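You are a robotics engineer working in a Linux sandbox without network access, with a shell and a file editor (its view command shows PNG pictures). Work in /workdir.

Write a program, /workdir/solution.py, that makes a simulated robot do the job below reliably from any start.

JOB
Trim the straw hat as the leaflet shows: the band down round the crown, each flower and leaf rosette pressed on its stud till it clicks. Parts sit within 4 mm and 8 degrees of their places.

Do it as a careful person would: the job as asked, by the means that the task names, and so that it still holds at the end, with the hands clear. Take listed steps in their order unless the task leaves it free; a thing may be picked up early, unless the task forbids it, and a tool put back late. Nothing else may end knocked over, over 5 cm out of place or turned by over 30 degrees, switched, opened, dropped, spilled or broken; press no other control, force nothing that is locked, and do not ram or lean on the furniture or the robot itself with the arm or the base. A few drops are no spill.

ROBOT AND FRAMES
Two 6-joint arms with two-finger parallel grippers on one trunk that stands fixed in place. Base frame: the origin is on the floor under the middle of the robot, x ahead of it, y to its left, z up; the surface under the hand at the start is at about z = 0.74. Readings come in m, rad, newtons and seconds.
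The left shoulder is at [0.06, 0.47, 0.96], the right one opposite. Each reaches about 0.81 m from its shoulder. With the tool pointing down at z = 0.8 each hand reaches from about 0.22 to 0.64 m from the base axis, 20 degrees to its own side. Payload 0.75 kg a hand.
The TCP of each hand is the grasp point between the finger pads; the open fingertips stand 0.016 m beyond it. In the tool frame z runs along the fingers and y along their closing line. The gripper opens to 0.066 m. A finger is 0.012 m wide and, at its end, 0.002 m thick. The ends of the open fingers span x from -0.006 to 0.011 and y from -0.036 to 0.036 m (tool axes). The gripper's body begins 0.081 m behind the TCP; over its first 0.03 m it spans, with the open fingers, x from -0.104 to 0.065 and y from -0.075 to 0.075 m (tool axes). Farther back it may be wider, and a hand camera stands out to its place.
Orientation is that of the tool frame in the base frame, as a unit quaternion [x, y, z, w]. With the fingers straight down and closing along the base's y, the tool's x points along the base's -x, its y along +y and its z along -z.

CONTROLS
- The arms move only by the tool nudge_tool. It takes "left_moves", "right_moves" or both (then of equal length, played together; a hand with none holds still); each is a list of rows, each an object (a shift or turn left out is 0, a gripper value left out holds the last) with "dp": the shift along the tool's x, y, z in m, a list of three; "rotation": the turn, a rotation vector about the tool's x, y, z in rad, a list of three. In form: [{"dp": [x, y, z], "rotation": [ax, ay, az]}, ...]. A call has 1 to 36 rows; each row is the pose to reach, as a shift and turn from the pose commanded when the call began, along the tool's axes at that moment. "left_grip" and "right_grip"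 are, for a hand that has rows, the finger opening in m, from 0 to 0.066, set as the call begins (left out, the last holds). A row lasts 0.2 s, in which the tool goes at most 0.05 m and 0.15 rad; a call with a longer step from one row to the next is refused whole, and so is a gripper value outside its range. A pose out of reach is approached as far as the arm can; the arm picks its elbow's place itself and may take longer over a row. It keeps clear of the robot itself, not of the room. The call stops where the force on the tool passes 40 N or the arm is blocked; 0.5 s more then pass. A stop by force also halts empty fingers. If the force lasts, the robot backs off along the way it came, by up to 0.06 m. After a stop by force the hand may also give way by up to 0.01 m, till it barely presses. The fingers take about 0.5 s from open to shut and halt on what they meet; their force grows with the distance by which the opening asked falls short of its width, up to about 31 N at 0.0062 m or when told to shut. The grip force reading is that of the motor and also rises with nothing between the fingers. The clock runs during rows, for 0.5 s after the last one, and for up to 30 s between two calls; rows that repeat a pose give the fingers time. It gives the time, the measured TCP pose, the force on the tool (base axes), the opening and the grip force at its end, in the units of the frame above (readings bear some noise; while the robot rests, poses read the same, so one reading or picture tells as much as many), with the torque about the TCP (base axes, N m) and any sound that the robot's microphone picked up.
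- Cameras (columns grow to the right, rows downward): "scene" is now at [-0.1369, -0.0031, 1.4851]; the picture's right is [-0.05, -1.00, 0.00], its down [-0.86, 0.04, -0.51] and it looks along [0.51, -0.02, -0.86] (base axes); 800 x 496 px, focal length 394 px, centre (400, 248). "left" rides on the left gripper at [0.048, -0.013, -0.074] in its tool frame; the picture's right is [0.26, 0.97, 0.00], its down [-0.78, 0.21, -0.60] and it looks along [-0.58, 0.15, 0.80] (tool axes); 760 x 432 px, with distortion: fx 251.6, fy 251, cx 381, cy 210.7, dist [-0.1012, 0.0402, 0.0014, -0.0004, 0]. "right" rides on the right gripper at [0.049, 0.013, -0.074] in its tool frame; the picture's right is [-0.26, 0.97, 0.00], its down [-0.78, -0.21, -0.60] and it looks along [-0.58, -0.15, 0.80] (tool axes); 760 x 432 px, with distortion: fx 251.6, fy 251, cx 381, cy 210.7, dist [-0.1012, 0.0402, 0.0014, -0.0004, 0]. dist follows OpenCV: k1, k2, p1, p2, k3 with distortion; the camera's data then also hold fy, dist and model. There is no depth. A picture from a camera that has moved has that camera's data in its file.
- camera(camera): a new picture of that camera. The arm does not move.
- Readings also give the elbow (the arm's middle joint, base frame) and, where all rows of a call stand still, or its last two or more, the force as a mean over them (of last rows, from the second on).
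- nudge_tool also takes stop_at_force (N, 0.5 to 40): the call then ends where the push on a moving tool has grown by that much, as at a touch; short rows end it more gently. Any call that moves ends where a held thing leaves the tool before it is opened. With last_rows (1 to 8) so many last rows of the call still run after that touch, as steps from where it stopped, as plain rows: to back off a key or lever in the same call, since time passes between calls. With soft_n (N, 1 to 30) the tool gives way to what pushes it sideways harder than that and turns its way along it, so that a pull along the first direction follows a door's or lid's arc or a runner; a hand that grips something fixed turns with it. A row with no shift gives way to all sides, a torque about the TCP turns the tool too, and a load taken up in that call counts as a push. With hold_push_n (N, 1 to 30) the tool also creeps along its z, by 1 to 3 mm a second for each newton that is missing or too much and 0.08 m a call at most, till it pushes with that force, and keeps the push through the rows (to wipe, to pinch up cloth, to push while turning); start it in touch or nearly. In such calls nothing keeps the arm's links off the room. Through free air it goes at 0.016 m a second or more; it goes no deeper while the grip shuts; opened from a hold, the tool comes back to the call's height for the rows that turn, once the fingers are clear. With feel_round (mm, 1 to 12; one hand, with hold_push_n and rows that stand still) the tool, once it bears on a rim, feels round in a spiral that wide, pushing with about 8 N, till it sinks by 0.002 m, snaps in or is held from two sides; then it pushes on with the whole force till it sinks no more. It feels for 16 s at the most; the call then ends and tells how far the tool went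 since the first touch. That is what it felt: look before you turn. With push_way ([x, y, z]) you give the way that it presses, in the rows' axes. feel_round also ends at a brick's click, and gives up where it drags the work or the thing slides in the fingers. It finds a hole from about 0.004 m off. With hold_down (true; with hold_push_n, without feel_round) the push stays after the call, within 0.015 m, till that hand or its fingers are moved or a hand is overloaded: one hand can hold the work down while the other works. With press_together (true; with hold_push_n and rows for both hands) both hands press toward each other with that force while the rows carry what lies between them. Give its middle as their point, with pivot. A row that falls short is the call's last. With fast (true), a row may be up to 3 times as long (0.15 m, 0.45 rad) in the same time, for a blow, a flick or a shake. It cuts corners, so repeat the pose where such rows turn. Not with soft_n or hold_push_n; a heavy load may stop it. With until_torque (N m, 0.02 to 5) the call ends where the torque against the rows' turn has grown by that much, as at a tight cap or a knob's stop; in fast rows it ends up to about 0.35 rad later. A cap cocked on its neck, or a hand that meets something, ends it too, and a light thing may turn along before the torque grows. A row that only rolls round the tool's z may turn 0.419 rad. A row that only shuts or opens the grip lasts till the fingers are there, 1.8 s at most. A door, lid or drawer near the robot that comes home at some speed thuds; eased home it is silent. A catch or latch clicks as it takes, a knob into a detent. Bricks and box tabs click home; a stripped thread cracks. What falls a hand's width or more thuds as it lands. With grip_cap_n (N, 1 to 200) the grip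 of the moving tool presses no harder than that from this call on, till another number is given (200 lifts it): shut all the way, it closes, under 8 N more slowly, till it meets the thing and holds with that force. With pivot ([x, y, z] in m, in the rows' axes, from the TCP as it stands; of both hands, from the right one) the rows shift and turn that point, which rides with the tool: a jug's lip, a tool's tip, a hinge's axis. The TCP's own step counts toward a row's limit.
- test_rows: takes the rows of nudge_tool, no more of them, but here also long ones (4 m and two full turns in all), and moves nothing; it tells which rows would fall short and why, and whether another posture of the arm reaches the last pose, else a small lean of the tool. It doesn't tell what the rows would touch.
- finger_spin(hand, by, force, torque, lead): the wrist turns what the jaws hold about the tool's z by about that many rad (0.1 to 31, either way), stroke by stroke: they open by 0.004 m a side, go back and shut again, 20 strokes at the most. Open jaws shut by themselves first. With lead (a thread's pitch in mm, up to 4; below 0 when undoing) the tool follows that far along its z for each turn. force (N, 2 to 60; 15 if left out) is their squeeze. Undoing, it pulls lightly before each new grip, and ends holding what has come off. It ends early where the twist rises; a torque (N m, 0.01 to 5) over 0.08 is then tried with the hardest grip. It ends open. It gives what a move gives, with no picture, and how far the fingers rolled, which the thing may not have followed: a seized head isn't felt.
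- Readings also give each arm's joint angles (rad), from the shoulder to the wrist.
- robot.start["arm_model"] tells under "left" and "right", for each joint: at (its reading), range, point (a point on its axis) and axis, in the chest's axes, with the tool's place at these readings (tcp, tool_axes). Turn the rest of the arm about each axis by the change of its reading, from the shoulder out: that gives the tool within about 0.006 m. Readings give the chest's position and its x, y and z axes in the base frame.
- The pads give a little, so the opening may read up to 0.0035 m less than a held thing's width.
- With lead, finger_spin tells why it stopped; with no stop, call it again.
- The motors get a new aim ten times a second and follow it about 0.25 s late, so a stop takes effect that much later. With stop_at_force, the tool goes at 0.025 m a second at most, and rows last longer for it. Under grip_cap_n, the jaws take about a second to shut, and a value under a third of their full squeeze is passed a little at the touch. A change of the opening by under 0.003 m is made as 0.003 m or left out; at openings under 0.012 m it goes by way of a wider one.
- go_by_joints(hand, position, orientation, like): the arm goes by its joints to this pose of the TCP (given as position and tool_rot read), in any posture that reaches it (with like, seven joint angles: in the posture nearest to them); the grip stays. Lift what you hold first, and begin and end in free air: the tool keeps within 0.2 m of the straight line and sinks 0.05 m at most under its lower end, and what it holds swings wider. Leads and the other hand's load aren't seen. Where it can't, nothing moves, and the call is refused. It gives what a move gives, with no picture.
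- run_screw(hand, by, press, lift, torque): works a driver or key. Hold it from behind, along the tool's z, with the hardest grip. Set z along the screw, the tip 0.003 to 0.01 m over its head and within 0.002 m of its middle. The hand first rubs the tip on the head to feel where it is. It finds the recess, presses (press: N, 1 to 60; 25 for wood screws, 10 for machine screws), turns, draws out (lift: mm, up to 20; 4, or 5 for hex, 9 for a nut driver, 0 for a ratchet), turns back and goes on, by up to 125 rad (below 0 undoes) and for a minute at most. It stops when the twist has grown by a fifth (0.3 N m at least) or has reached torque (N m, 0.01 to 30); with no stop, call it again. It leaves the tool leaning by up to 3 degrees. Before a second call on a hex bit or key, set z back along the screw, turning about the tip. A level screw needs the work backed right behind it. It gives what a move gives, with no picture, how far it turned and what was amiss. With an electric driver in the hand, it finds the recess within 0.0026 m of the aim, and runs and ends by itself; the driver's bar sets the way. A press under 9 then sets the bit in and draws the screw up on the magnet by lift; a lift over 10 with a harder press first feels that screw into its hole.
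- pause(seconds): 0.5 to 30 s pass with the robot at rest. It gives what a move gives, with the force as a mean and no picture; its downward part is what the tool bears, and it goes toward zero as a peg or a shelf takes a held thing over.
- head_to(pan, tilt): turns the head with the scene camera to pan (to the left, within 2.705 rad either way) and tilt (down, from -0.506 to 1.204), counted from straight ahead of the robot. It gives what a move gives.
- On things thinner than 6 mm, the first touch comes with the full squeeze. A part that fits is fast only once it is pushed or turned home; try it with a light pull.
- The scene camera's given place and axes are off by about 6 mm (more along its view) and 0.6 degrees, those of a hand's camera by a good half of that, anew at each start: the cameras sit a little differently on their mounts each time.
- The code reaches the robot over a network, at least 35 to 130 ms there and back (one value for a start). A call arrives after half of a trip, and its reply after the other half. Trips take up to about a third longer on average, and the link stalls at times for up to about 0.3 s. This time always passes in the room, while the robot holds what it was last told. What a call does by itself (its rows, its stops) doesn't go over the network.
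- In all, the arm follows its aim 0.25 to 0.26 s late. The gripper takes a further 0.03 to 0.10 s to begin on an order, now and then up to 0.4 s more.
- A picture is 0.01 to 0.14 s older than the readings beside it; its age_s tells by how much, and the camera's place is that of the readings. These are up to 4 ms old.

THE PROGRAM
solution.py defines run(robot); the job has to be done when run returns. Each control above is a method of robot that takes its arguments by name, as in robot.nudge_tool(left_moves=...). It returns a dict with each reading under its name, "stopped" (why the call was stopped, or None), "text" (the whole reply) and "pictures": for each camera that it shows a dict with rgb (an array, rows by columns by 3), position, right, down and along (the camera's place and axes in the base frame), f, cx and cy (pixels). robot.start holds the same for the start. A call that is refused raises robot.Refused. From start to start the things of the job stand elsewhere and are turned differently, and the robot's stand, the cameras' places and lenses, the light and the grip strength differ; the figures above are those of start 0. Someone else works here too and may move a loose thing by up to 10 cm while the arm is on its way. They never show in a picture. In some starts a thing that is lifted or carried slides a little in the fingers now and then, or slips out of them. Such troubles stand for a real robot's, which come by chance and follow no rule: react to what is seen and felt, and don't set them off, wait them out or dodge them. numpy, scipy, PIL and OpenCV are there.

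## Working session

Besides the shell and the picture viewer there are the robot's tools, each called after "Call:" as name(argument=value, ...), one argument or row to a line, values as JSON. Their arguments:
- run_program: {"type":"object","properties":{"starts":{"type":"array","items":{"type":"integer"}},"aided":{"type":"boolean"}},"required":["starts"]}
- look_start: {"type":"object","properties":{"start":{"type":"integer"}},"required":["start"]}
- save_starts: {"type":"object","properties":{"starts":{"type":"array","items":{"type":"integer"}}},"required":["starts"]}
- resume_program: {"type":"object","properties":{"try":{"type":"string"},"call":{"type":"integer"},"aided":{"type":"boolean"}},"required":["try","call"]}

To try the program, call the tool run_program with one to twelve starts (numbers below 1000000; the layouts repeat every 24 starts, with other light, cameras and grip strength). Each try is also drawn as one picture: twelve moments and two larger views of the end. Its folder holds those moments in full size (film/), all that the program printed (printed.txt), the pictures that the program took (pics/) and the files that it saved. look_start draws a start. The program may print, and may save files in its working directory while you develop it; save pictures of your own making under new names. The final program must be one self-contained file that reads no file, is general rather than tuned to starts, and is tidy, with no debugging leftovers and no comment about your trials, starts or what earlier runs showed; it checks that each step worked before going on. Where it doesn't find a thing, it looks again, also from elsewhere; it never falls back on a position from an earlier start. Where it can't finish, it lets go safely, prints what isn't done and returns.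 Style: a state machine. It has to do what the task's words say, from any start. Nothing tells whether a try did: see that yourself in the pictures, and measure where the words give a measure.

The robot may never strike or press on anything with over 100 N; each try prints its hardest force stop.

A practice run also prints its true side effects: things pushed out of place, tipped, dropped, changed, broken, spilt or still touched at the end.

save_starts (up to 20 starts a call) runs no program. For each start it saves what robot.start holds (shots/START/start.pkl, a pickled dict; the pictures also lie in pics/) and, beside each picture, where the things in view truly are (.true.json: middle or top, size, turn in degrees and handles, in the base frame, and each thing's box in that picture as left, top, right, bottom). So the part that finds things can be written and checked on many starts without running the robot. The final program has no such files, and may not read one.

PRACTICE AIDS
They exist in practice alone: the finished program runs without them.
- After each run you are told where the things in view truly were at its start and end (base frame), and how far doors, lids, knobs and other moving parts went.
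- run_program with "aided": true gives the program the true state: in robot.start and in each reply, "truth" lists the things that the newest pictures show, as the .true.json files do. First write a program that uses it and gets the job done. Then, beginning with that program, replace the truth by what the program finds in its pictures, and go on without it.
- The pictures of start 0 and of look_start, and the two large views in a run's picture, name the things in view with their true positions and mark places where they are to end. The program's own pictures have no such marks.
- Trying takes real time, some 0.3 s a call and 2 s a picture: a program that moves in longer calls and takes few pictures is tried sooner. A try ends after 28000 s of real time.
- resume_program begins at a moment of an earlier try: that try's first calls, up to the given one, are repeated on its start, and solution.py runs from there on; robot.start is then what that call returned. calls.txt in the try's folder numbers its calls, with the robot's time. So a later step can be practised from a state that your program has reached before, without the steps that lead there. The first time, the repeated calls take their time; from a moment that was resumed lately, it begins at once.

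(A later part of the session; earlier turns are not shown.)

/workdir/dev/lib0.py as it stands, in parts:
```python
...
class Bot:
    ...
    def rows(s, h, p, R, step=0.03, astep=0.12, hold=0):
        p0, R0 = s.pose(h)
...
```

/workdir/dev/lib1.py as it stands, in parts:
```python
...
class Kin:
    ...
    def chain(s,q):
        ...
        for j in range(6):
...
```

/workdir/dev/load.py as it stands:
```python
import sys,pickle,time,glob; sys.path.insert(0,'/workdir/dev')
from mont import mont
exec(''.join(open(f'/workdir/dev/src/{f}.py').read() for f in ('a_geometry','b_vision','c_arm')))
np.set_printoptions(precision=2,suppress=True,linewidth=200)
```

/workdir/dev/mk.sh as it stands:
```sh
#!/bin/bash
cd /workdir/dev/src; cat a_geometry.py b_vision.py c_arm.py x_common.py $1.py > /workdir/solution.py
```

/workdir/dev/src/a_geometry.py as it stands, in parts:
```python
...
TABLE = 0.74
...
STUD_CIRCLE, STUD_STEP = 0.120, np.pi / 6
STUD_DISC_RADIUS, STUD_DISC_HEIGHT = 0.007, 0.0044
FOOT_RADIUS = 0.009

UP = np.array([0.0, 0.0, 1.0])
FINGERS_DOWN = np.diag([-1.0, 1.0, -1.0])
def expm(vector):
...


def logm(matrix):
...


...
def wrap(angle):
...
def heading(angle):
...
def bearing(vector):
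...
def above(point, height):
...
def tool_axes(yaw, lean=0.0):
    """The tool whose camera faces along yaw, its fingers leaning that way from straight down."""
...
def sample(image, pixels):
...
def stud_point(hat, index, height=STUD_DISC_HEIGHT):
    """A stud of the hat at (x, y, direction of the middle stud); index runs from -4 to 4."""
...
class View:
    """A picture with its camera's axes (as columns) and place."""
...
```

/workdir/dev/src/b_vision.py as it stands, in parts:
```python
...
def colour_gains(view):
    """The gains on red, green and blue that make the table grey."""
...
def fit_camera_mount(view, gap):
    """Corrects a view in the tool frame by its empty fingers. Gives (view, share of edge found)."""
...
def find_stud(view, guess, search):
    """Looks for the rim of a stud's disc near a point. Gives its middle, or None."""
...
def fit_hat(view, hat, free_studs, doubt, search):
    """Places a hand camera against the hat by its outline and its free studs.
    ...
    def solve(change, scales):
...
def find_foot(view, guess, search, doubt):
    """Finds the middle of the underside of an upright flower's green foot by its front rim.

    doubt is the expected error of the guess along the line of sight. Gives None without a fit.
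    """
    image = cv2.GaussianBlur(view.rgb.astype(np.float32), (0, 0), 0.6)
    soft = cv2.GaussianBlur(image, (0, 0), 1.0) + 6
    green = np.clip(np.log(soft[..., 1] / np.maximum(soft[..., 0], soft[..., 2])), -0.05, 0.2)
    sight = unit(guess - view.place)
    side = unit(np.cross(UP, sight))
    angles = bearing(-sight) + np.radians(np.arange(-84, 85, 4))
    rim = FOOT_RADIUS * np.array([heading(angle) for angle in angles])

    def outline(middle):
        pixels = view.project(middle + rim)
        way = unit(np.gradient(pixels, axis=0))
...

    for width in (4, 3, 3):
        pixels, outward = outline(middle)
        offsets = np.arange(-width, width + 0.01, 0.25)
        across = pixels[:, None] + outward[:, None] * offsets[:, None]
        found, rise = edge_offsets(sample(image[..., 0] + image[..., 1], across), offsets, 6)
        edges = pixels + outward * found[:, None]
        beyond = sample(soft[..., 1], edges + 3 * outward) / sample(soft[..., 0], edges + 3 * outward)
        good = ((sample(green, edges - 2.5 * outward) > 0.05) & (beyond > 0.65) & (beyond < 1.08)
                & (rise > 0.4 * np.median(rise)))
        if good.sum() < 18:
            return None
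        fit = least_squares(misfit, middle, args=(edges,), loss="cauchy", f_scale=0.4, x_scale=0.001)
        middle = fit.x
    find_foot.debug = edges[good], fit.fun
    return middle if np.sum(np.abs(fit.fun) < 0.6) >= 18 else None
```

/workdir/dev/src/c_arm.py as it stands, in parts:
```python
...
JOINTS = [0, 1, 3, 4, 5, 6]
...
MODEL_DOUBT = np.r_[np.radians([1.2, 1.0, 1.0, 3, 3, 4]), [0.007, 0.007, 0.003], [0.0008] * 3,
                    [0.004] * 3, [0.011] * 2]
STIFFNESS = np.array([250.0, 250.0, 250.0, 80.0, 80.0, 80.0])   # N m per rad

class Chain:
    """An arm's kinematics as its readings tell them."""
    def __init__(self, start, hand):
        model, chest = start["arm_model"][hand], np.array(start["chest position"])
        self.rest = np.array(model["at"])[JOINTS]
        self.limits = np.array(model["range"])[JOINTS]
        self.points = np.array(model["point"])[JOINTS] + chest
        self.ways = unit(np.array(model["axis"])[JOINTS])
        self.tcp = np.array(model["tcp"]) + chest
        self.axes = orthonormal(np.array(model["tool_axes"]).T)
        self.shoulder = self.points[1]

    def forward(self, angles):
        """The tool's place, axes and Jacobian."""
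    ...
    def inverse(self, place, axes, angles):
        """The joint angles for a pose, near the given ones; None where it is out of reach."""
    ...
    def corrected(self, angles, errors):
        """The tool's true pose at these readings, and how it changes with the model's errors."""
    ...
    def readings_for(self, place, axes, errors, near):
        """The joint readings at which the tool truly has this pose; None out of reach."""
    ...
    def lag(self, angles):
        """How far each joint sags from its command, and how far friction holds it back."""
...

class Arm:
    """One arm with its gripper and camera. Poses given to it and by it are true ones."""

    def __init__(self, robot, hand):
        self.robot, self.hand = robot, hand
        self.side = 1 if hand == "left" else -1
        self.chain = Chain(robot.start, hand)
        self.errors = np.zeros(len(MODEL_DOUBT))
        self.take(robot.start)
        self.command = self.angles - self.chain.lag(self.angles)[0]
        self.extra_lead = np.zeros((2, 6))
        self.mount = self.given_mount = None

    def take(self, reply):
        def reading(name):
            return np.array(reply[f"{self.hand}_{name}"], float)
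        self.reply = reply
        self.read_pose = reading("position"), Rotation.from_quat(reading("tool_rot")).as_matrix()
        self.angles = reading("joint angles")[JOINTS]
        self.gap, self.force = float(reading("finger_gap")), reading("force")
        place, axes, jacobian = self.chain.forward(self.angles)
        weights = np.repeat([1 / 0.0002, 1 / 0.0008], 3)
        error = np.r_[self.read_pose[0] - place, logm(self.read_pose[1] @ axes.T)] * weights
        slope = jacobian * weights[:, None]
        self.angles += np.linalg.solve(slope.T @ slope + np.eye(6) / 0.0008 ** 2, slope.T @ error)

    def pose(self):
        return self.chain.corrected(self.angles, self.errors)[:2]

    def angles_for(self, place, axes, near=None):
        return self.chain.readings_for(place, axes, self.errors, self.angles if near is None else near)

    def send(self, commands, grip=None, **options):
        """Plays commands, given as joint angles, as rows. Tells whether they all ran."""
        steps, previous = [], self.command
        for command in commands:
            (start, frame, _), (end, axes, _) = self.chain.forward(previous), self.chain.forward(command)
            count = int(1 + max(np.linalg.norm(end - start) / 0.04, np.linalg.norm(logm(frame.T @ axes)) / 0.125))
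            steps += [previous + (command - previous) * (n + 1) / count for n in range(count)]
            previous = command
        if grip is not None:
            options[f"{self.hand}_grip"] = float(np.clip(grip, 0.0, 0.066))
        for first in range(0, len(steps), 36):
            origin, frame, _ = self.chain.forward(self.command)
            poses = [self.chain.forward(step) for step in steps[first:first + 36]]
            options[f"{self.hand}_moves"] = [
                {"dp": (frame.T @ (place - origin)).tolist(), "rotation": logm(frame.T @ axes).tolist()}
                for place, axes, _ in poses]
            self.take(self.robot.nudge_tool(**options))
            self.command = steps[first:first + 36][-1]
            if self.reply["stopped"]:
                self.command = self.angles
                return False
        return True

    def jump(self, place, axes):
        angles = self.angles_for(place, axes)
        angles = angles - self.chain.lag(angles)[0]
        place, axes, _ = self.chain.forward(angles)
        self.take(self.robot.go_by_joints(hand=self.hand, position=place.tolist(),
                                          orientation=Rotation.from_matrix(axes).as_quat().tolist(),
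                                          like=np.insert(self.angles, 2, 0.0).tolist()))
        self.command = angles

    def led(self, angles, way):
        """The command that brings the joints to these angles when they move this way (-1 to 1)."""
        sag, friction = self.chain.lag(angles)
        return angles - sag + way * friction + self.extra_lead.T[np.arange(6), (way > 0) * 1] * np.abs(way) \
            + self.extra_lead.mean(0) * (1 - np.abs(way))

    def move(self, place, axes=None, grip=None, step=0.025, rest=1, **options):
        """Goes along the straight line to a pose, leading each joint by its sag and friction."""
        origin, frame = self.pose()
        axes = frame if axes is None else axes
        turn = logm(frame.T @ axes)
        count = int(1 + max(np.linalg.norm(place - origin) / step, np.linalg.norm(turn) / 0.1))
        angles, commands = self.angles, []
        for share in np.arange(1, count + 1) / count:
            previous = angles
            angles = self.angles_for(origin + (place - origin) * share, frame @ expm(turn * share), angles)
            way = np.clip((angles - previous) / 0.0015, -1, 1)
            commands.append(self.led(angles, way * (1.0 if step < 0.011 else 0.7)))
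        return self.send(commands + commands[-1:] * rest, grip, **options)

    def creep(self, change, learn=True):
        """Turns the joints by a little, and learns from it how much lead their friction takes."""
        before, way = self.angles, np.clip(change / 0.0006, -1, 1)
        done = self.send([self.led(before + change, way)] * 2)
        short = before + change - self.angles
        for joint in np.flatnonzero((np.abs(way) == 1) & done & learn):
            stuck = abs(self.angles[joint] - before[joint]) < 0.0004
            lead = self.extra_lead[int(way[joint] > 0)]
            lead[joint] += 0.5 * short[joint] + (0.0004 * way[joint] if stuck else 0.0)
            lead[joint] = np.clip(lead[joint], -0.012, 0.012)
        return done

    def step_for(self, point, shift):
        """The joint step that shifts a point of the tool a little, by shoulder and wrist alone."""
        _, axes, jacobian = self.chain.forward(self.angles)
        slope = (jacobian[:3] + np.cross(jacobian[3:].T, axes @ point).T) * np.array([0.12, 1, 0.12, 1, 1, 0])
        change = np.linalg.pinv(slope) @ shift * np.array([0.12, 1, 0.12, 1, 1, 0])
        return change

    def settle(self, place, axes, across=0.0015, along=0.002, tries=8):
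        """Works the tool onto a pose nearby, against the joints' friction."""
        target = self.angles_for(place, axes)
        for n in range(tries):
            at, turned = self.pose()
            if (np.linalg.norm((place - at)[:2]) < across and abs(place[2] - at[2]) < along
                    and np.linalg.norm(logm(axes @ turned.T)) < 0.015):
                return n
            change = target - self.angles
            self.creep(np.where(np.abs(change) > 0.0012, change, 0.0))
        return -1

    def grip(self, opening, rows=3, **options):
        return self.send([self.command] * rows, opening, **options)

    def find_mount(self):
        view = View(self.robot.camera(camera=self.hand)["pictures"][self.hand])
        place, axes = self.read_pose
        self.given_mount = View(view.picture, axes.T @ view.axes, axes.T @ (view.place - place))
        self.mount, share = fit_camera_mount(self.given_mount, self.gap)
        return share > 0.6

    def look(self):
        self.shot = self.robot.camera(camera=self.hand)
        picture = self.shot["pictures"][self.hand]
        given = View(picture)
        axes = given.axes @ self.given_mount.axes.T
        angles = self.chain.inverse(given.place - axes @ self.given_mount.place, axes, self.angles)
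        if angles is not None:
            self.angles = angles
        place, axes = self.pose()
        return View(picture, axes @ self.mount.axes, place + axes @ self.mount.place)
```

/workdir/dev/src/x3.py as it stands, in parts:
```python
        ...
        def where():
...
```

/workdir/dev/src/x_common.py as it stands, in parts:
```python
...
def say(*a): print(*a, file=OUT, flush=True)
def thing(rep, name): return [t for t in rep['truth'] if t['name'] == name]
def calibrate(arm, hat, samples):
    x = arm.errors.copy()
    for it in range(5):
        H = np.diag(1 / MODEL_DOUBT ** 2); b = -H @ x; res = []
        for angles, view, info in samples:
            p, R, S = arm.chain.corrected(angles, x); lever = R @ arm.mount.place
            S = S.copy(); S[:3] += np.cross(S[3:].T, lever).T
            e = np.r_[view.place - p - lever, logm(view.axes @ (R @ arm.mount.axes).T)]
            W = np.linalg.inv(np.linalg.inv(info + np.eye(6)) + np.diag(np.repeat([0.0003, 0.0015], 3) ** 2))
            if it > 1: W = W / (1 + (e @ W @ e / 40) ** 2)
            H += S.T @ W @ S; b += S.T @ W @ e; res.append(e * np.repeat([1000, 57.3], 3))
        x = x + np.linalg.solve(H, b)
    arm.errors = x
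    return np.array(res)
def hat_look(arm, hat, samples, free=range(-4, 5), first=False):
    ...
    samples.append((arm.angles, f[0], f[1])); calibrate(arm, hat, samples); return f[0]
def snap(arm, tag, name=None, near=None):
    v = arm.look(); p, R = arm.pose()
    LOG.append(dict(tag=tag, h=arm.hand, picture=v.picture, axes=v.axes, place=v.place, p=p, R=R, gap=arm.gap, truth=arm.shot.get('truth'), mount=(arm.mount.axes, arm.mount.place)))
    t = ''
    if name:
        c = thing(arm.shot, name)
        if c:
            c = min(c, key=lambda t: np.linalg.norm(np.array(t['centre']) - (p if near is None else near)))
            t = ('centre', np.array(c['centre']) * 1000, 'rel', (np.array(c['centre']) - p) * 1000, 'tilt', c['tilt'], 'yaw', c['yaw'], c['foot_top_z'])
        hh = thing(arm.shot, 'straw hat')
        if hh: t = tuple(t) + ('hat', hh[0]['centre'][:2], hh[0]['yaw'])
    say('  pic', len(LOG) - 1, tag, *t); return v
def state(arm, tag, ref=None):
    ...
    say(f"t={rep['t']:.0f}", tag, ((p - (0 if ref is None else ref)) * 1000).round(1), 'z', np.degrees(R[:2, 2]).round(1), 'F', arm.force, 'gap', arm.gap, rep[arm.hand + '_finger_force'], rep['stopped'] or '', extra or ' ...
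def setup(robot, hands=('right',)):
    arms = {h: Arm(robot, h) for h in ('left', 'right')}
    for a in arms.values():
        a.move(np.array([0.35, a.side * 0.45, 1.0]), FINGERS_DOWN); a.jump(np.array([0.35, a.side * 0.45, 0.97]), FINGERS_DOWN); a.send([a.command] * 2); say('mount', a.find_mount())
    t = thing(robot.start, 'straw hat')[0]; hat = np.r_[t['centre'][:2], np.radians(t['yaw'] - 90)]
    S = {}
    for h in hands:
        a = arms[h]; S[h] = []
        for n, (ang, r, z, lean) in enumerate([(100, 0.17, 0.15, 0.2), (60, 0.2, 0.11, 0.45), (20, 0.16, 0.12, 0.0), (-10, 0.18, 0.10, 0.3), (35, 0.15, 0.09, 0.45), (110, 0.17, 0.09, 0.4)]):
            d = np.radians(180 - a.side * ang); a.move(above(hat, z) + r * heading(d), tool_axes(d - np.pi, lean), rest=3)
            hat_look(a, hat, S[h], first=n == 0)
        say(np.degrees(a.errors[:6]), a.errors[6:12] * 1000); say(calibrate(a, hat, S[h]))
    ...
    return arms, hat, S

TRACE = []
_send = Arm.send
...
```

```bash
cd /workdir; python - <<'E'
p='dev/src/c_arm.py'; s=open(p).read()
i=s.index('class Arm:')
s=s[:i]+'''class Arm:
    """One arm with its gripper and camera. Poses given to it and by it are true ones."""

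    def __init__(self, robot, hand):
        self.robot, self.hand = robot, hand
        self.side = 1 if hand == "left" else -1
        self.chain = Chain(robot.start, hand)
        self.errors = np.zeros(len(MODEL_DOUBT))
        self.sightings = []
        self.take(robot.start)
        self.command = self.angles - self.chain.lag(self.angles)[0]
        self.extra_sag = np.zeros(6)
        self.adrift = True
        self.mount = self.given_mount = self.gains = None

    # ---- readings

    def take(self, reply):
        def reading(name):
            return np.array(reply[f"{self.hand}_{name}"], float)
        self.reply = reply
        self.read_pose = reading("position"), Rotation.from_quat(reading("tool_rot")).as_matrix()
        self.angles = reading("joint angles")[JOINTS]
        self.gap, self.force = float(reading("finger_gap")), reading("force")
        place, axes, jacobian = self.chain.forward(self.angles)
        weights = np.repeat([1 / 0.0002, 1 / 0.0008], 3)
        error = np.r_[self.read_pose[0] - place, logm(self.read_pose[1] @ axes.T)] * weights
        slope = jacobian * weights[:, None]
        self.angles += np.linalg.solve(slope.T @ slope + np.eye(6) / 0.0008 ** 2, slope.T @ error)

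    def pose(self):
        return self.chain.corrected(self.angles, self.errors)[:2]

    def locate(self, point):
        """Where a point of the tool frame is."""
        place, axes = self.pose()
        return place + axes @ point

    def slope(self, point):
        """How a point of the tool frame moves with each joint."""
        _, axes, jacobian = self.chain.forward(self.angles + self.errors[:6])
        return jacobian[:3] + np.cross(jacobian[3:].T, axes @ point).T

    def angles_for(self, place, axes, near=None):
        return self.chain.readings_for(place, axes, self.errors, self.angles if near is None else near)

    def posture(self, place, axes):
        """The joint angles for a pose with the elbow up and the wrist bent; None if there are none."""
        wrist = place - self.chain.hand_length * axes[:, 2] - self.chain.shoulder
        if np.linalg.norm(wrist) > 0.615:
            return None
        swing = bearing(wrist)
        guess = np.array([swing, 0.6, 1.1, 0.0, 1.3, wrap(swing - bearing(-axes[:, 0]))])
        guess[[0, 5]] *= -self.side
        angles = self.angles_for(place, axes, guess)
        if angles is None or angles[2] < 0.25 or angles[4] < 0.45 or abs(angles[3]) > 2.0:
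            return None
        angles[5] = wrap(angles[5])
        low, high = self.chain.limits.T
        return angles if np.all((angles > low + 0.1) & (angles < high - 0.1)) else None

    # ---- moving

    def send(self, commands, grip=None, **options):
        """Plays commands, given as joint angles, as rows. Tells whether they all ran."""
        steps, previous = [], self.command
        for command in commands:
            (start, frame, _), (end, axes, _) = self.chain.forward(previous), self.chain.forward(command)
            count = int(1 + max(np.linalg.norm(end - start) / 0.04, np.linalg.norm(logm(frame.T @ axes)) / 0.125))
            steps += [previous + (command - previous) * (n + 1) / count for n in range(count)]
            previous = command
        if grip is not None:
            options[f"{self.hand}_grip"] = float(np.clip(grip, 0.0, 0.066))
        for first in range(0, len(steps), 36):
            origin, frame, _ = self.chain.forward(self.command)
            poses = [self.chain.forward(step) for step in steps[first:first + 36]]
            options[f"{self.hand}_moves"] = [
                {"dp": (frame.T @ (place - origin)).tolist(), "rotation": logm(frame.T @ axes).tolist()}
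                for place, axes, _ in poses]
            self.take(self.robot.nudge_tool(**options))
            self.command = steps[first:first + 36][-1]
            if self.reply["stopped"]:
                self.command, self.adrift = self.angles, True
                return False
        return True

    def anchor(self):
        """Makes sure of the commanded pose, which rows count from, by naming it in full."""
        command = self.led(self.angles, np.zeros(6))
        place, axes, _ = self.chain.forward(command)
        self.take(self.robot.go_by_joints(hand=self.hand, position=place.tolist(),
                                          orientation=Rotation.from_matrix(axes).as_quat().tolist(),
                                          like=np.insert(self.angles, 2, 0.0).tolist()))
        self.command, self.adrift = command, False

    def led(self, angles, way):
        """The command that brings the joints to these angles when they move this way (-1 to 1)."""
        sag, friction = self.chain.lag(angles)
        return angles - sag - self.extra_sag + way * friction

    def swing(self, target, grip=None):
        """Turns all joints evenly to these angles."""
        count = int(2 + np.max(np.abs(target - self.angles) / [0.06, 0.06, 0.08, 0.14, 0.12, 0.2]))
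        shares = (1 - np.cos(np.pi * np.arange(1, count + 1) / count)) / 2
        way = 0.6 * np.clip((target - self.angles) / 0.02, -1, 1)
        commands = [self.led(self.angles + (target - self.angles) * share, way) for share in shares]
        return self.send(commands + commands[-1:], grip)

    def follow(self, poses, grip=None, **options):
        """Goes through poses that lie close together, leading each joint by its sag and friction."""
        angles, commands = self.angles, []
        for place, axes in poses:
            previous, angles = angles, self.angles_for(place, axes, angles)
            if angles is None:
                return False
            commands.append(self.led(angles, 0.9 * np.clip((angles - previous) / 0.001, -1, 1)))
        return self.send(commands + commands[-1:], grip, **options)

    def move(self, place, axes=None, grip=None, step=0.02, **options):
        """Goes along the straight line to a pose and slows down near it."""
        origin, frame = self.pose()
        turn = np.zeros(3) if axes is None else logm(frame.T @ axes)
        count = int(2 + 1.5 * max(np.linalg.norm(place - origin) / step, np.linalg.norm(turn) / 0.1))
        shares = np.sin(np.pi / 2 * np.arange(1, count + 1) / count)
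        return self.follow([(origin + (place - origin) * share, frame @ expm(turn * share))
                            for share in shares], grip, **options)

    def play(self):
        """How far each joint's command leads it, and how far it must lead to turn it."""
        sag, friction = self.chain.lag(self.angles)
        return self.command + sag + self.extra_sag - self.angles, friction

    def creep(self, change, free=True):
        """Turns joints slowly by a little, after taking up the play of their friction.

        In free air it learns from the joints that turned how far they sag.
        """
        before, way = self.angles, np.sign(change)
        lead, friction = self.play()
        start = self.command + way * np.clip(0.7 * friction - lead * way, 0, None)
        count = int(1 + min(np.max(np.abs(change) / CREEP_STEP), 20))
        commands = [start + change * n / count for n in range(1, count + 1)]
        done = self.send(commands + commands[-1:])
        if done and free:
            turned = (self.angles - before) * way > 0.0005
            self.extra_sag -= turned * np.clip(self.play()[0] - way * friction, -0.006, 0.006)
        return done

    def relax(self):
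        """Takes the push out of the joints where they stand."""
        command = self.led(self.angles, np.zeros(6))
        count = int(1 + min(np.max(np.abs(command - self.command)) / 0.02, 6))
        return self.send([self.command + (command - self.command) * n / count for n in range(1, count + 1)])

    def settle(self, place, axes, tolerance=0.0012):
        """Works the tool onto a pose nearby, against the joints' friction. Gives what is left."""
        target = self.angles_for(place, axes)
        for _ in range(6):
            at, turned = self.pose()
            if target is None or (np.linalg.norm(place - at) < tolerance
                                  and np.linalg.norm(logm(axes @ turned.T)) < 0.015):
                break
            change = target - self.angles
            self.creep(np.where(np.abs(change) > CREEP_STEP * 0.8, change, 0.0))
        return np.linalg.norm(place - self.pose()[0])

    def grip(self, opening, rows=4):
        return self.send([self.command] * rows, opening)

    # ---- seeing

    def find_mount(self):
        """Measures how the camera sits on the gripper, and its colour cast, over the table."""
        view = View(self.robot.camera(camera=self.hand)["pictures"][self.hand])
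        place, axes = self.read_pose
        self.gains = colour_gains(view)
        self.given_mount = View(view.picture, axes.T @ view.axes, axes.T @ (view.place - place))
        self.mount, share = fit_camera_mount(self.given_mount, self.gap)
        return share > 0.6

    def look(self):
        self.shot = self.robot.camera(camera=self.hand)
        picture = self.shot["pictures"][self.hand]
        given = View(picture)
        axes = given.axes @ self.given_mount.axes.T
        angles = self.chain.inverse(given.place - axes @ self.given_mount.place, axes, self.angles)
        if angles is not None:
            self.angles = angles
        place, axes = self.pose()
        return View(dict(picture, rgb=picture["rgb"] * self.gains),
                    axes @ self.mount.axes, place + axes @ self.mount.place)
'''
s=s.replace("STIFFNESS = np.array([250.0, 250.0, 250.0, 80.0, 80.0, 80.0])   # N m per rad","STIFFNESS = np.array([150.0, 190.0, 80.0, 40.0, 40.0, 20.0])   # N m per rad\nCREEP_STEP = np.array([0.001, 0.001, 0.0015, 0.003, 0.003, 0.01])   # rad per row")
s=s.replace("        self.shoulder = self.points[1]\n","        self.shoulder = self.points[1]\n        self.hand_length = (self.tcp - self.points[4]) @ self.axes[:, 2]\n")
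open(p,'w').write(s)
E
python - <<'E'
import sys; sys.path.insert(0,'/workdir/dev')
from load import *
class R: pass
r=R(); r.start=pickle.load(open('/workdir/shots/0/start.pkl','rb'))
for h in('left','right'):
    a=Arm(r,h); print(a.chain.hand_length, np.degrees(a.chain.limits).T, a.chain.points, a.chain.ways)
    t=time.time()
    for rad in (0.17,0.22,0.3,0.4,0.5,0.6,0.66,0.7):
        p=above(a.chain.shoulder+rad*heading(-a.side*0.3),0.02); print(rad,[None if (q:=a.posture(p,tool_axes(np.radians(y)-a.side*0.3,0.42))) is None else tuple(np.degrees(q[2:]).astype(int).tolist()) for y in (0,45,90,135,180,-90)])
    print(time.time()-t)
P=[]
for s in range(24):
    T=pickle.load(open(f'/workdir/shots/{s}/start.pkl','rb'))
    import json; T=json.load(open(f'/workdir/shots/{s}/pics/000_scene.true.json'))['things']
    F=[t for t in T if t['size'][0]<0.05]
    P+=[(round(float(np.hypot(t['centre'][0]-0.06,abs(t['centre'][1])-0.47)),3),s,*t['centre'][:2]) for t in F]
P.sort(); print(P[:12],P[-8:]); print(sorted(P,key=lambda p:p[2])[:12])
E
```

```text
0.19973250778398652 [[-175. -104.    2. -175. -105. -175.]
 [ 175.   70.  178.  175.  126.  175.]] [[0.06 0.47 0.91]
 [0.06 0.47 0.96]
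 [0.15 0.3  1.2 ]
 [0.24 0.12 1.23]
 [0.29 0.04 1.25]
 [0.29 0.04 1.15]] [[ 0.    0.   -1.  ]
 [ 0.89  0.47  0.  ]
 [ 0.89  0.47  0.  ]
 [-0.46  0.87 -0.19]
 [ 0.89  0.47 -0.  ]
 [ 0.01 -0.02  1.  ]]
0.17 [None, None, (154, -46, 30, 159), (145, -19, 39, 166), None, (154, 46, 30, -159)]
0.22 [None, None, (145, -43, 33, 150), (135, -18, 45, 162), None, (145, 43, 33, -150)]
0.3 [None, None, (129, -37, 39, 137), (117, -17, 54, 156), None, (129, 37, 39, -137)]
0.4 [None, None, (106, -31, 49, 124), (92, -15, 67, 150), None, (106, 31, 49, -124)]
0.5 [None, (96, -34, 34, 79), (77, -27, 61, 113), (55, -14, 84, 144), None, (77, 27, 61, -113)]
0.6 [(73, 0, 32, 0), (62, -24, 49, 65), None, None, None, None]
0.66 [(45, 0, 46, 0), None, None, None, None, None]
0.7 [None, None, None, None, None, None]
0.03581666946411133
0.19982894677073987 [[-175. -104.    2. -175. -105. -175.]
 [ 175.   70.  178.  175.  126.  175.]] [[ 0.06 -0.47  0.91]
 [ 0.06 -0.47  0.96]
 [ 0.19 -0.43  1.23]
 [ 0.38 -0.37  1.21]
 [ 0.48 -0.34  1.2 ]
 [ 0.47 -0.34  1.1 ]] [[ 0.    0.    1.  ]
 [-0.31  0.95  0.  ]
 [-0.31  0.95  0.  ]
 [ 0.95  0.3  -0.1 ]
 [-0.31  0.95 -0.  ]
 [-0.02 -0.01 -1.  ]]
0.17 [None, None, (154, 46, 30, -159), (145, 19, 39, -166), None, (154, -46, 30, 159)]
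0.22 [None, None, (145, 43, 33, -150), (135, 18, 45, -162), None, (145, -43, 33, 149)]
0.3 [None, None, (129, 37, 39, -137), (117, 17, 54, -156), None, (129, -37, 39, 137)]
0.4 [None, None, (106, 31, 49, -124), (92, 15, 67, -150), None, (106, -31, 49, 124)]
0.5 [None, (96, 34, 34, -79), (77, 27, 61, -113), (55, 14, 84, -144), None, (77, -27, 61, 113)]
0.6 [(73, 0, 32, 0), (62, 24, 49, -65), None, None, None, None]
0.66 [(45, 0, 46, 0), None, None, None, None, None]
0.7 [None, None, None, None, None, None]
0.03438997268676758
[(0.165, 9, 0.225, -0.459), (0.224, 0, 0.277, -0.413), (0.23, 13, 0.256, -0.349), (0.236, 13, 0.296, -0.47), (0.237, 11, 0.281, -0.384), (0.249, 20, 0.309, -0.468), (0.251, 8, 0.297, -0.388), (0.253, 9, 0.292, -0.37), (0.255, 19, 0.313, -0.436), (0.259, 5, 0.317, -0.441), (0.263, 20, 0.283, -0.331), (0.264, 7, 0.31, -0.384)] [(0.648, 4, 0.66, 0.224), (0.649, 1, 0.695, 0.337), (0.653, 7, 0.698, -0.332), (0.654, 13, 0.672, 0.239), (0.666, 18, 0.677, 0.22), (0.681, 5, 0.653, 0.136), (0.688, 21, 0.695, 0.204), (0.694, 12, 0.629, 0.073)]
[(0.165, 9, 0.225, -0.459), (0.294, 11, 0.25, -0.245), (0.298, 23, 0.25, -0.241), (0.277, 10, 0.251, -0.269), (0.292, 19, 0.253, -0.251), (0.23, 13, 0.256, -0.349), (0.284, 2, 0.257, -0.266), (0.224, 0, 0.277, -0.413), (0.237, 11, 0.281, -0.384), (0.297, 13, 0.281, -0.272), (0.263, 20, 0.283, -0.331), (0.325, 14, 0.285, -0.235)]
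```

```bash
cd /workdir; cat >> dev/src/c_arm.py <<'E'

    def learn(self, view, information):
        """Refits the arm's model to all the camera poses that the hat has shown."""
        noise = np.diag(np.repeat([0.0003, 0.0015], 3) ** 2)
        weight = np.linalg.inv(np.linalg.inv(information + np.eye(6)) + noise)
        self.sightings.append((self.angles, view.place, view.axes, weight))
        for limit in (np.inf, 400, 40, 40):
            curvature = np.diag(1 / MODEL_DOUBT ** 2)
            pull = -curvature @ self.errors
            for angles, seen_place, seen_axes, weight in self.sightings:
                place, axes, slope = self.chain.corrected(angles, self.errors)
                lever = axes @ self.mount.place
                slope[:3] += np.cross(slope[3:].T, lever).T
                error = np.r_[seen_place - place - lever, logm(seen_axes @ (axes @ self.mount.axes).T)]
                weight = weight / (1 + (error @ weight @ error / limit) ** 2)
                curvature += slope.T @ weight @ slope
                pull += slope.T @ weight @ error
            self.errors = self.errors + np.linalg.solve(curvature, pull)

    # ---- going places

    def travel(self, place, axes, grip=None):
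        """Goes up, across and down to a pose."""
        if self.pose()[0][2] < TABLE + TRAVEL_HEIGHT - 0.015:
            self.move(above(self.pose()[0], TRAVEL_HEIGHT))
        if self.adrift:
            self.anchor()
        self.swing(self.posture(above(place, max(TRAVEL_HEIGHT, place[2] - TABLE)), axes), grip)
        return self.move(place, axes)

    def wrist_turns(self, point, target):
        """The turns of shoulder, forearm and wrist that bring a point of the tool to a target."""
        change = np.zeros(6)
        change[[1, 3, 4]] = np.linalg.solve(self.slope(point)[:, [1, 3, 4]], target - self.locate(point))
        return change

    def aim(self, point, target):
        """Sets the wrist so that the shoulder alone will carry a point of the tool through a target."""
        for _ in range(8):
            change = self.wrist_turns(point, target) * [0, 0, 0, 1, 1, 0]
            change[np.linalg.norm(self.slope(point), axis=0) * np.abs(change) < 0.0002] = 0.0
            if np.linalg.norm(self.slope(point) @ change) < 0.0003:
                return True
            self.creep(0.85 * change)
        return False

    def push(self, point):
        """The force with which the shoulder bears down on a point of the tool, beyond its friction."""
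        lever = -self.slope(point)[2, 1]
        lead, friction = self.play()
        return (lead[1] * np.sign(lever) - friction[1]) * STIFFNESS[1] / abs(lever)

    def bear(self, point, force):
        """Adds to the force with which a point of the tool pushes."""
        change = self.slope(point).T @ force / STIFFNESS
        return self.send([self.command + change * share for share in (0.5, 1, 1)])
E
sed -i 's/^CREEP_STEP.*/&\nTRAVEL_HEIGHT = 0.135/' dev/src/c_arm.py
sed -i 's/^FOOT_RADIUS = 0.009/PIN_HEIGHT, SEAT_HEIGHT = 0.011, 0.0048\n&/' dev/src/a_geometry.py
python - <<'E'
p='/workdir/dev/src/b_vision.py'; s=open(p).read()
s=s.replace("green = np.clip(np.log(soft[..., 1] / np.maximum(soft[..., 0], soft[..., 2])), -0.05, 0.2)","green = np.clip(np.log(soft[..., 1] / np.maximum(0.93 * soft[..., 0], 1.15 * soft[..., 2])), -0.05, 0.2)")
s=s.replace("(sample(green, edges - 2.5 * outward) > 0.05) & (beyond > 0.65) & (beyond < 1.08)","(sample(green, edges - 2.5 * outward) > 0.04) & (beyond > 0.65) & (beyond < 1.08)")
open(p,'w').write(s)
p='/workdir/dev/src/x_common.py'; s=open(p).read()
i=s.index('def calibrate'); j=s.index('def snap')
s=s[:i]+'''def hat_look(arm, hat, free=range(-4, 5), first=False):
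    v = arm.look(); f = fit_hat(v, hat, free, (0.03, 0.1) if first else (0.005, 0.02), 0.014 if first else 0.005)
    if f is None: say('no fit'); return v
    say('hatfit', (f[0].place - v.place) * 1000, np.degrees(logm(f[0].axes @ v.axes.T)), f[2])
    arm.learn(f[0], f[1]); return f[0]
'''+s[j:]
i=s.index('def setup'); j=s.index('TRACE = []')
s=s[:i]+'''def true_hat(rep):
    t = thing(rep, 'straw hat')[0]; return np.r_[t['centre'][:2], np.radians(t['yaw'] - 90)]
def park(a): a.travel(np.array([0.35, a.side * 0.45, 0.97]), FINGERS_DOWN)
def best_yaw(a, fn, want, span=2.7):
    for d in sorted(np.arange(-span, span + 0.01, 0.1), key=abs):
        p, R = fn(want + d)
        if a.posture(p, R) is not None and a.posture(above(p, TRAVEL_HEIGHT), R) is not None and a.posture(p, R)[4] > 0.55: return want + d
def setup(robot, hands=('right',)):
    arms = {h: Arm(robot, h) for h in ('left', 'right')}
    for a in arms.values():
        park(a); say('mount', a.find_mount(), a.gains)
    hat = true_hat(robot.start)
    for h in hands:
        a = arms[h]
        for n, (ang, r, z, lean) in enumerate([(100, 0.17, 0.15, 0.2), (60, 0.2, 0.11, 0.35), (20, 0.16, 0.12, 0.0), (-10, 0.18, 0.12, 0.2), (35, 0.15, 0.09, 0.35), (110, 0.17, 0.09, 0.4)]):
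            d = np.radians(180 - a.side * ang); p = above(hat, z) + r * heading(d); y = best_yaw(a, lambda y: (p, tool_axes(y, lean)), d - np.pi, 0.7)
            if y is None: say('skip view', n); continue
            a.travel(p, tool_axes(y, lean)); a.grip(None, 1); hat_look(a, hat, first=not a.sightings)
        say(np.degrees(a.errors[:6]), a.errors[6:12] * 1000)
        if len(hands) > 1: park(a)
    return arms, hat

'''+s[j:]
open(p,'w').write(s)
E
cat > dev/src/x4.py <<'E'
def fetch(a, t, lean=0.42):
    name = t['name']; c = np.array(t['centre']); say('=====', name, c)
    foot = tool_axes(0, lean).T @ (-0.012 * UP) + [0.0035, 0, 0.010]
    fn = lambda y: (above(c, 0) - tool_axes(y, lean) @ foot, tool_axes(y, lean))
    g, R = fn(best_yaw(a, fn, bearing(c - a.chain.shoulder)))
    a.travel(g + 0.04 * UP, R, grip=0.06); state(a, 'hover', g); say('settle', a.settle(g + 0.035 * UP, R, 0.002)); snap(a, 'hover', name)
    a.move(g, R, step=0.006); state(a, 'down', g); say('settle', a.settle(g, R)); state(a, 'down', g); snap(a, 'down', name)
    a.grip(0.0, 6); state(a, 'grip', g)
    a.move(g + 0.07 * UP, R, step=0.012); state(a, 'lift', g); v = snap(a, 'lift', name)
    f = find_foot(v, a.locate(foot), 0.008, 0.01); p, Q = a.pose(); say('foot', foot * 1000, Q.T @ (f - p) * 1000, len(find_foot.debug[0]))
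    return Q.T @ (f - p)
def touch_down(a, foot, s):
    mm = lambda: ((a.locate(foot) - s) * 1000).round(1)
    a.creep(a.wrist_turns(foot, s + 0.018 * UP)); say('   18', mm())
    a.creep(a.wrist_turns(foot, s + 0.0145 * UP)); say('   14', mm())
    t0 = a.reply['t']; ok = a.aim(foot, s + PIN_HEIGHT * UP); say('   aim', ok, mm(), 'dt', a.reply['t'] - t0)
    for i in range(12):
        h = a.locate(foot)[2] - TABLE
        ch = a.wrist_turns(foot, a.locate(foot) - 0.0015 * UP)
        if h > PIN_HEIGHT - 0.002: ch = ch * [0, 1, 0, 0, 0, 0]
        a.creep(ch, free=False); say('      ', mm(), 'push %.1f' % a.push(foot), a.force)
        if a.push(foot) > 2.8: break
    return a.locate(foot)[2] - TABLE
def go(robot):
    arms, hat = setup(robot); a = arms['right']
    for j in range(6):
        a.relax(); c = a.command.copy(); f = a.play()[1]; o = []
        for s in (-1, 1, -1, 1):
            a.send([c + np.eye(6)[j] * f * 0.7 * s] * 8); o.append(((a.chain.forward(a.angles)[2].T @ np.r_[a.force, a.reply['right_ft_torque']])[j], (a.angles - a.command)[j]))
        o = np.diff(o, axis=0); say('K', j, o[:, 0] / o[:, 1], np.degrees(o[:, 1]))
    todo = [t for n in ('red hat rose', 'white blossom', 'leaf rosette') for t in thing(robot.start, n)[:1]]
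    for t, k in zip(todo, (0, 2, 4)):
        name = t['name']; foot = fetch(a, t); lean = 0.42
        s = stud_point(hat, k, 0.0); fn = lambda y: (s + 0.026 * UP - tool_axes(y, lean) @ foot, tool_axes(y, lean))
        yaw = best_yaw(a, fn, hat[2] + k * STUD_STEP + np.pi); p, R = fn(yaw); a.travel(p + 0.01 * UP, R); say('angles', np.degrees(a.angles))
        for off in [(0, 0), (1.5, 0), (-1.5, 0), (0, 1.5), (0, -1.5), (2.5, 0), (-2.5, 0), (0, 2.5), (0, -2.5), (0, 0)]:
            a.move(s + 0.031 * UP - R @ foot, R, step=0.008); a.move(s + 0.026 * UP - R @ foot, R, step=0.002)
            v = snap(a, 'over', name, a.locate(foot)); st = find_stud(v, s + STUD_DISC_HEIGHT * UP, 0.006)
            f = find_foot(v, a.locate(foot), 0.005, 0.0003)
            say('off', off, 'stud', None if st is None else (st - s) * 1000, 'foot moved', None if f is None else (f - a.locate(foot)) * 1000)
            if st is not None: s = above(st, 0)
            h = touch_down(a, foot, s + 0.001 * (off[0] * heading(yaw) + off[1] * heading(yaw + np.pi / 2))); say('RESULT', name, off, 'h %.1f' % (h * 1000))
        snap(a, 'in', name, a.locate(foot))
        if h < 0.0085:
            for i in range(12):
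                a.bear(foot, -2.5 * UP); say('   push', ((a.locate(foot) - s) * 1000).round(1), '%.1f' % a.push(foot), a.force, a.gap, a.reply['text'].split('heard')[1:])
                if 'heard' in a.reply['text']: break
            snap(a, 'pushed', name, a.locate(foot))
        a.relax(); state(a, 'relax', s - R @ foot)
        a.grip(a.gap + 0.012, 3); a.move(a.pose()[0] + 0.06 * UP, step=0.01); snap(a, 'away', name, s); hat = true_hat(a.shot)
E
dev/mk.sh x4; python dev/t_foot.py | grep -v -E "grip|pushed| in "
```

```text
[0.92 1.   1.01]
3 lift leaf rosette tool [ 3.53 -0.32 21.42] h 101.1 true [ 1.37 -4.2   0.91] 0 31 rms 0.08
4 over leaf rosette tool [ 3.85 -0.29 20.64] h 37.0 true [-2.81 -2.39 -1.  ] 0 37 rms 0.08
19 lift white blossom tool [ 6.78 -0.21 19.19] h 96.5 true [0.64 0.43 0.52] 0 43 rms 0.08
20 over white blossom tool [ 6.74 -0.28 19.39] h 34.9 true [ 0.59 -2.23  0.11] 0 35 rms 0.13
27 lift red hat rose tool [ 5.57  0.07 22.19] h 100.8 true [ 1.25 -2.83  0.19] 1 39 rms 0.10
28 over red hat rose tool [ 5.36 -0.07 22.89] h 31.5 true [ 0.39 -2.31  0.49] 1 36 rms 0.17
35 lift white blossom tool [ 7.99 -0.44 20.64] h 100.5 true [ 1.18 -0.55  0.53] 0 43 rms 0.08
36 over white blossom tool [ 7.86 -0.5  21.07] h 33.7 true [ 0.81 -1.65  0.35] 1 42 rms 0.39
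43 lift pink hat rose tool [ 1.26 -0.79 27.09] h 105.8 true [ 1.32 -1.73  1.17] 0 43 rms 0.06
44 over pink hat rose tool [ 1.32 -0.71 26.88] h 38.3 true [-1.5  -2.03 -0.27] 1 42 rms 0.11
```

Call:
run_program(
  starts=[8],
  aided=true,
)

```text
start 8: the program ran to its end; ended at 1320 s after 772 calls; force stops 2, the hardest at 44 N; side effects: none; picture: runs/012_start8/film.png
truly, at the start (base frame, m): straw hat middle [0.415, -0.028, 0.778], turned -94.0 degrees; blue hat band middle [0.332, 0.304, 0.756], turned -74.0 degrees; leaf rosette middle [0.297, -0.388, 0.752], turned -118.0 degrees; blue anemone middle [0.388, -0.429, 0.751], turned -165.0 degrees; pink hat rose middle [0.49, 0.271, 0.756], turned -113.0 degrees; white blossom middle [0.607, -0.301, 0.751], turned -121.0 degrees; red hat rose middle [0.314, -0.249, 0.758], turned 70.0 degrees; white blossom middle [0.468, -0.274, 0.751], turned -28.0 degrees; pink hat rose middle [0.374, -0.327, 0.756], turned 38.0 degrees; blue anemone middle [0.648, 0.23, 0.751], turned -128.0 degrees; leaf rosette middle [0.5, -0.376, 0.752], turned 106.0 degrees
truly, at the end (base frame, m): straw hat middle [0.409, -0.04, 0.778], turned -102.0 degrees; blue hat band middle [0.332, 0.304, 0.756], turned -74.0 degrees; leaf rosette middle [0.448, -0.153, 0.757], turned 52.0 degrees; blue anemone middle [0.388, -0.429, 0.751], turned -165.0 degrees; pink hat rose middle [0.49, 0.271, 0.756], turned -113.0 degrees; white blossom middle [0.33, -0.13, 0.756], turned -144.0 degrees; red hat rose middle [0.292, -0.016, 0.763], turned 92.0 degrees; white blossom middle [0.468, -0.274, 0.751], turned -28.0 degrees; pink hat rose middle [0.374, -0.327, 0.756], turned 38.0 degrees; blue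 anemone middle [0.648, 0.23, 0.751], turned -128.0 degrees; leaf rosette middle [0.5, -0.376, 0.752], turned 106.0 degrees; leaflet middle [0.755, -0.039, 0.873], turned -92.0 degrees
```

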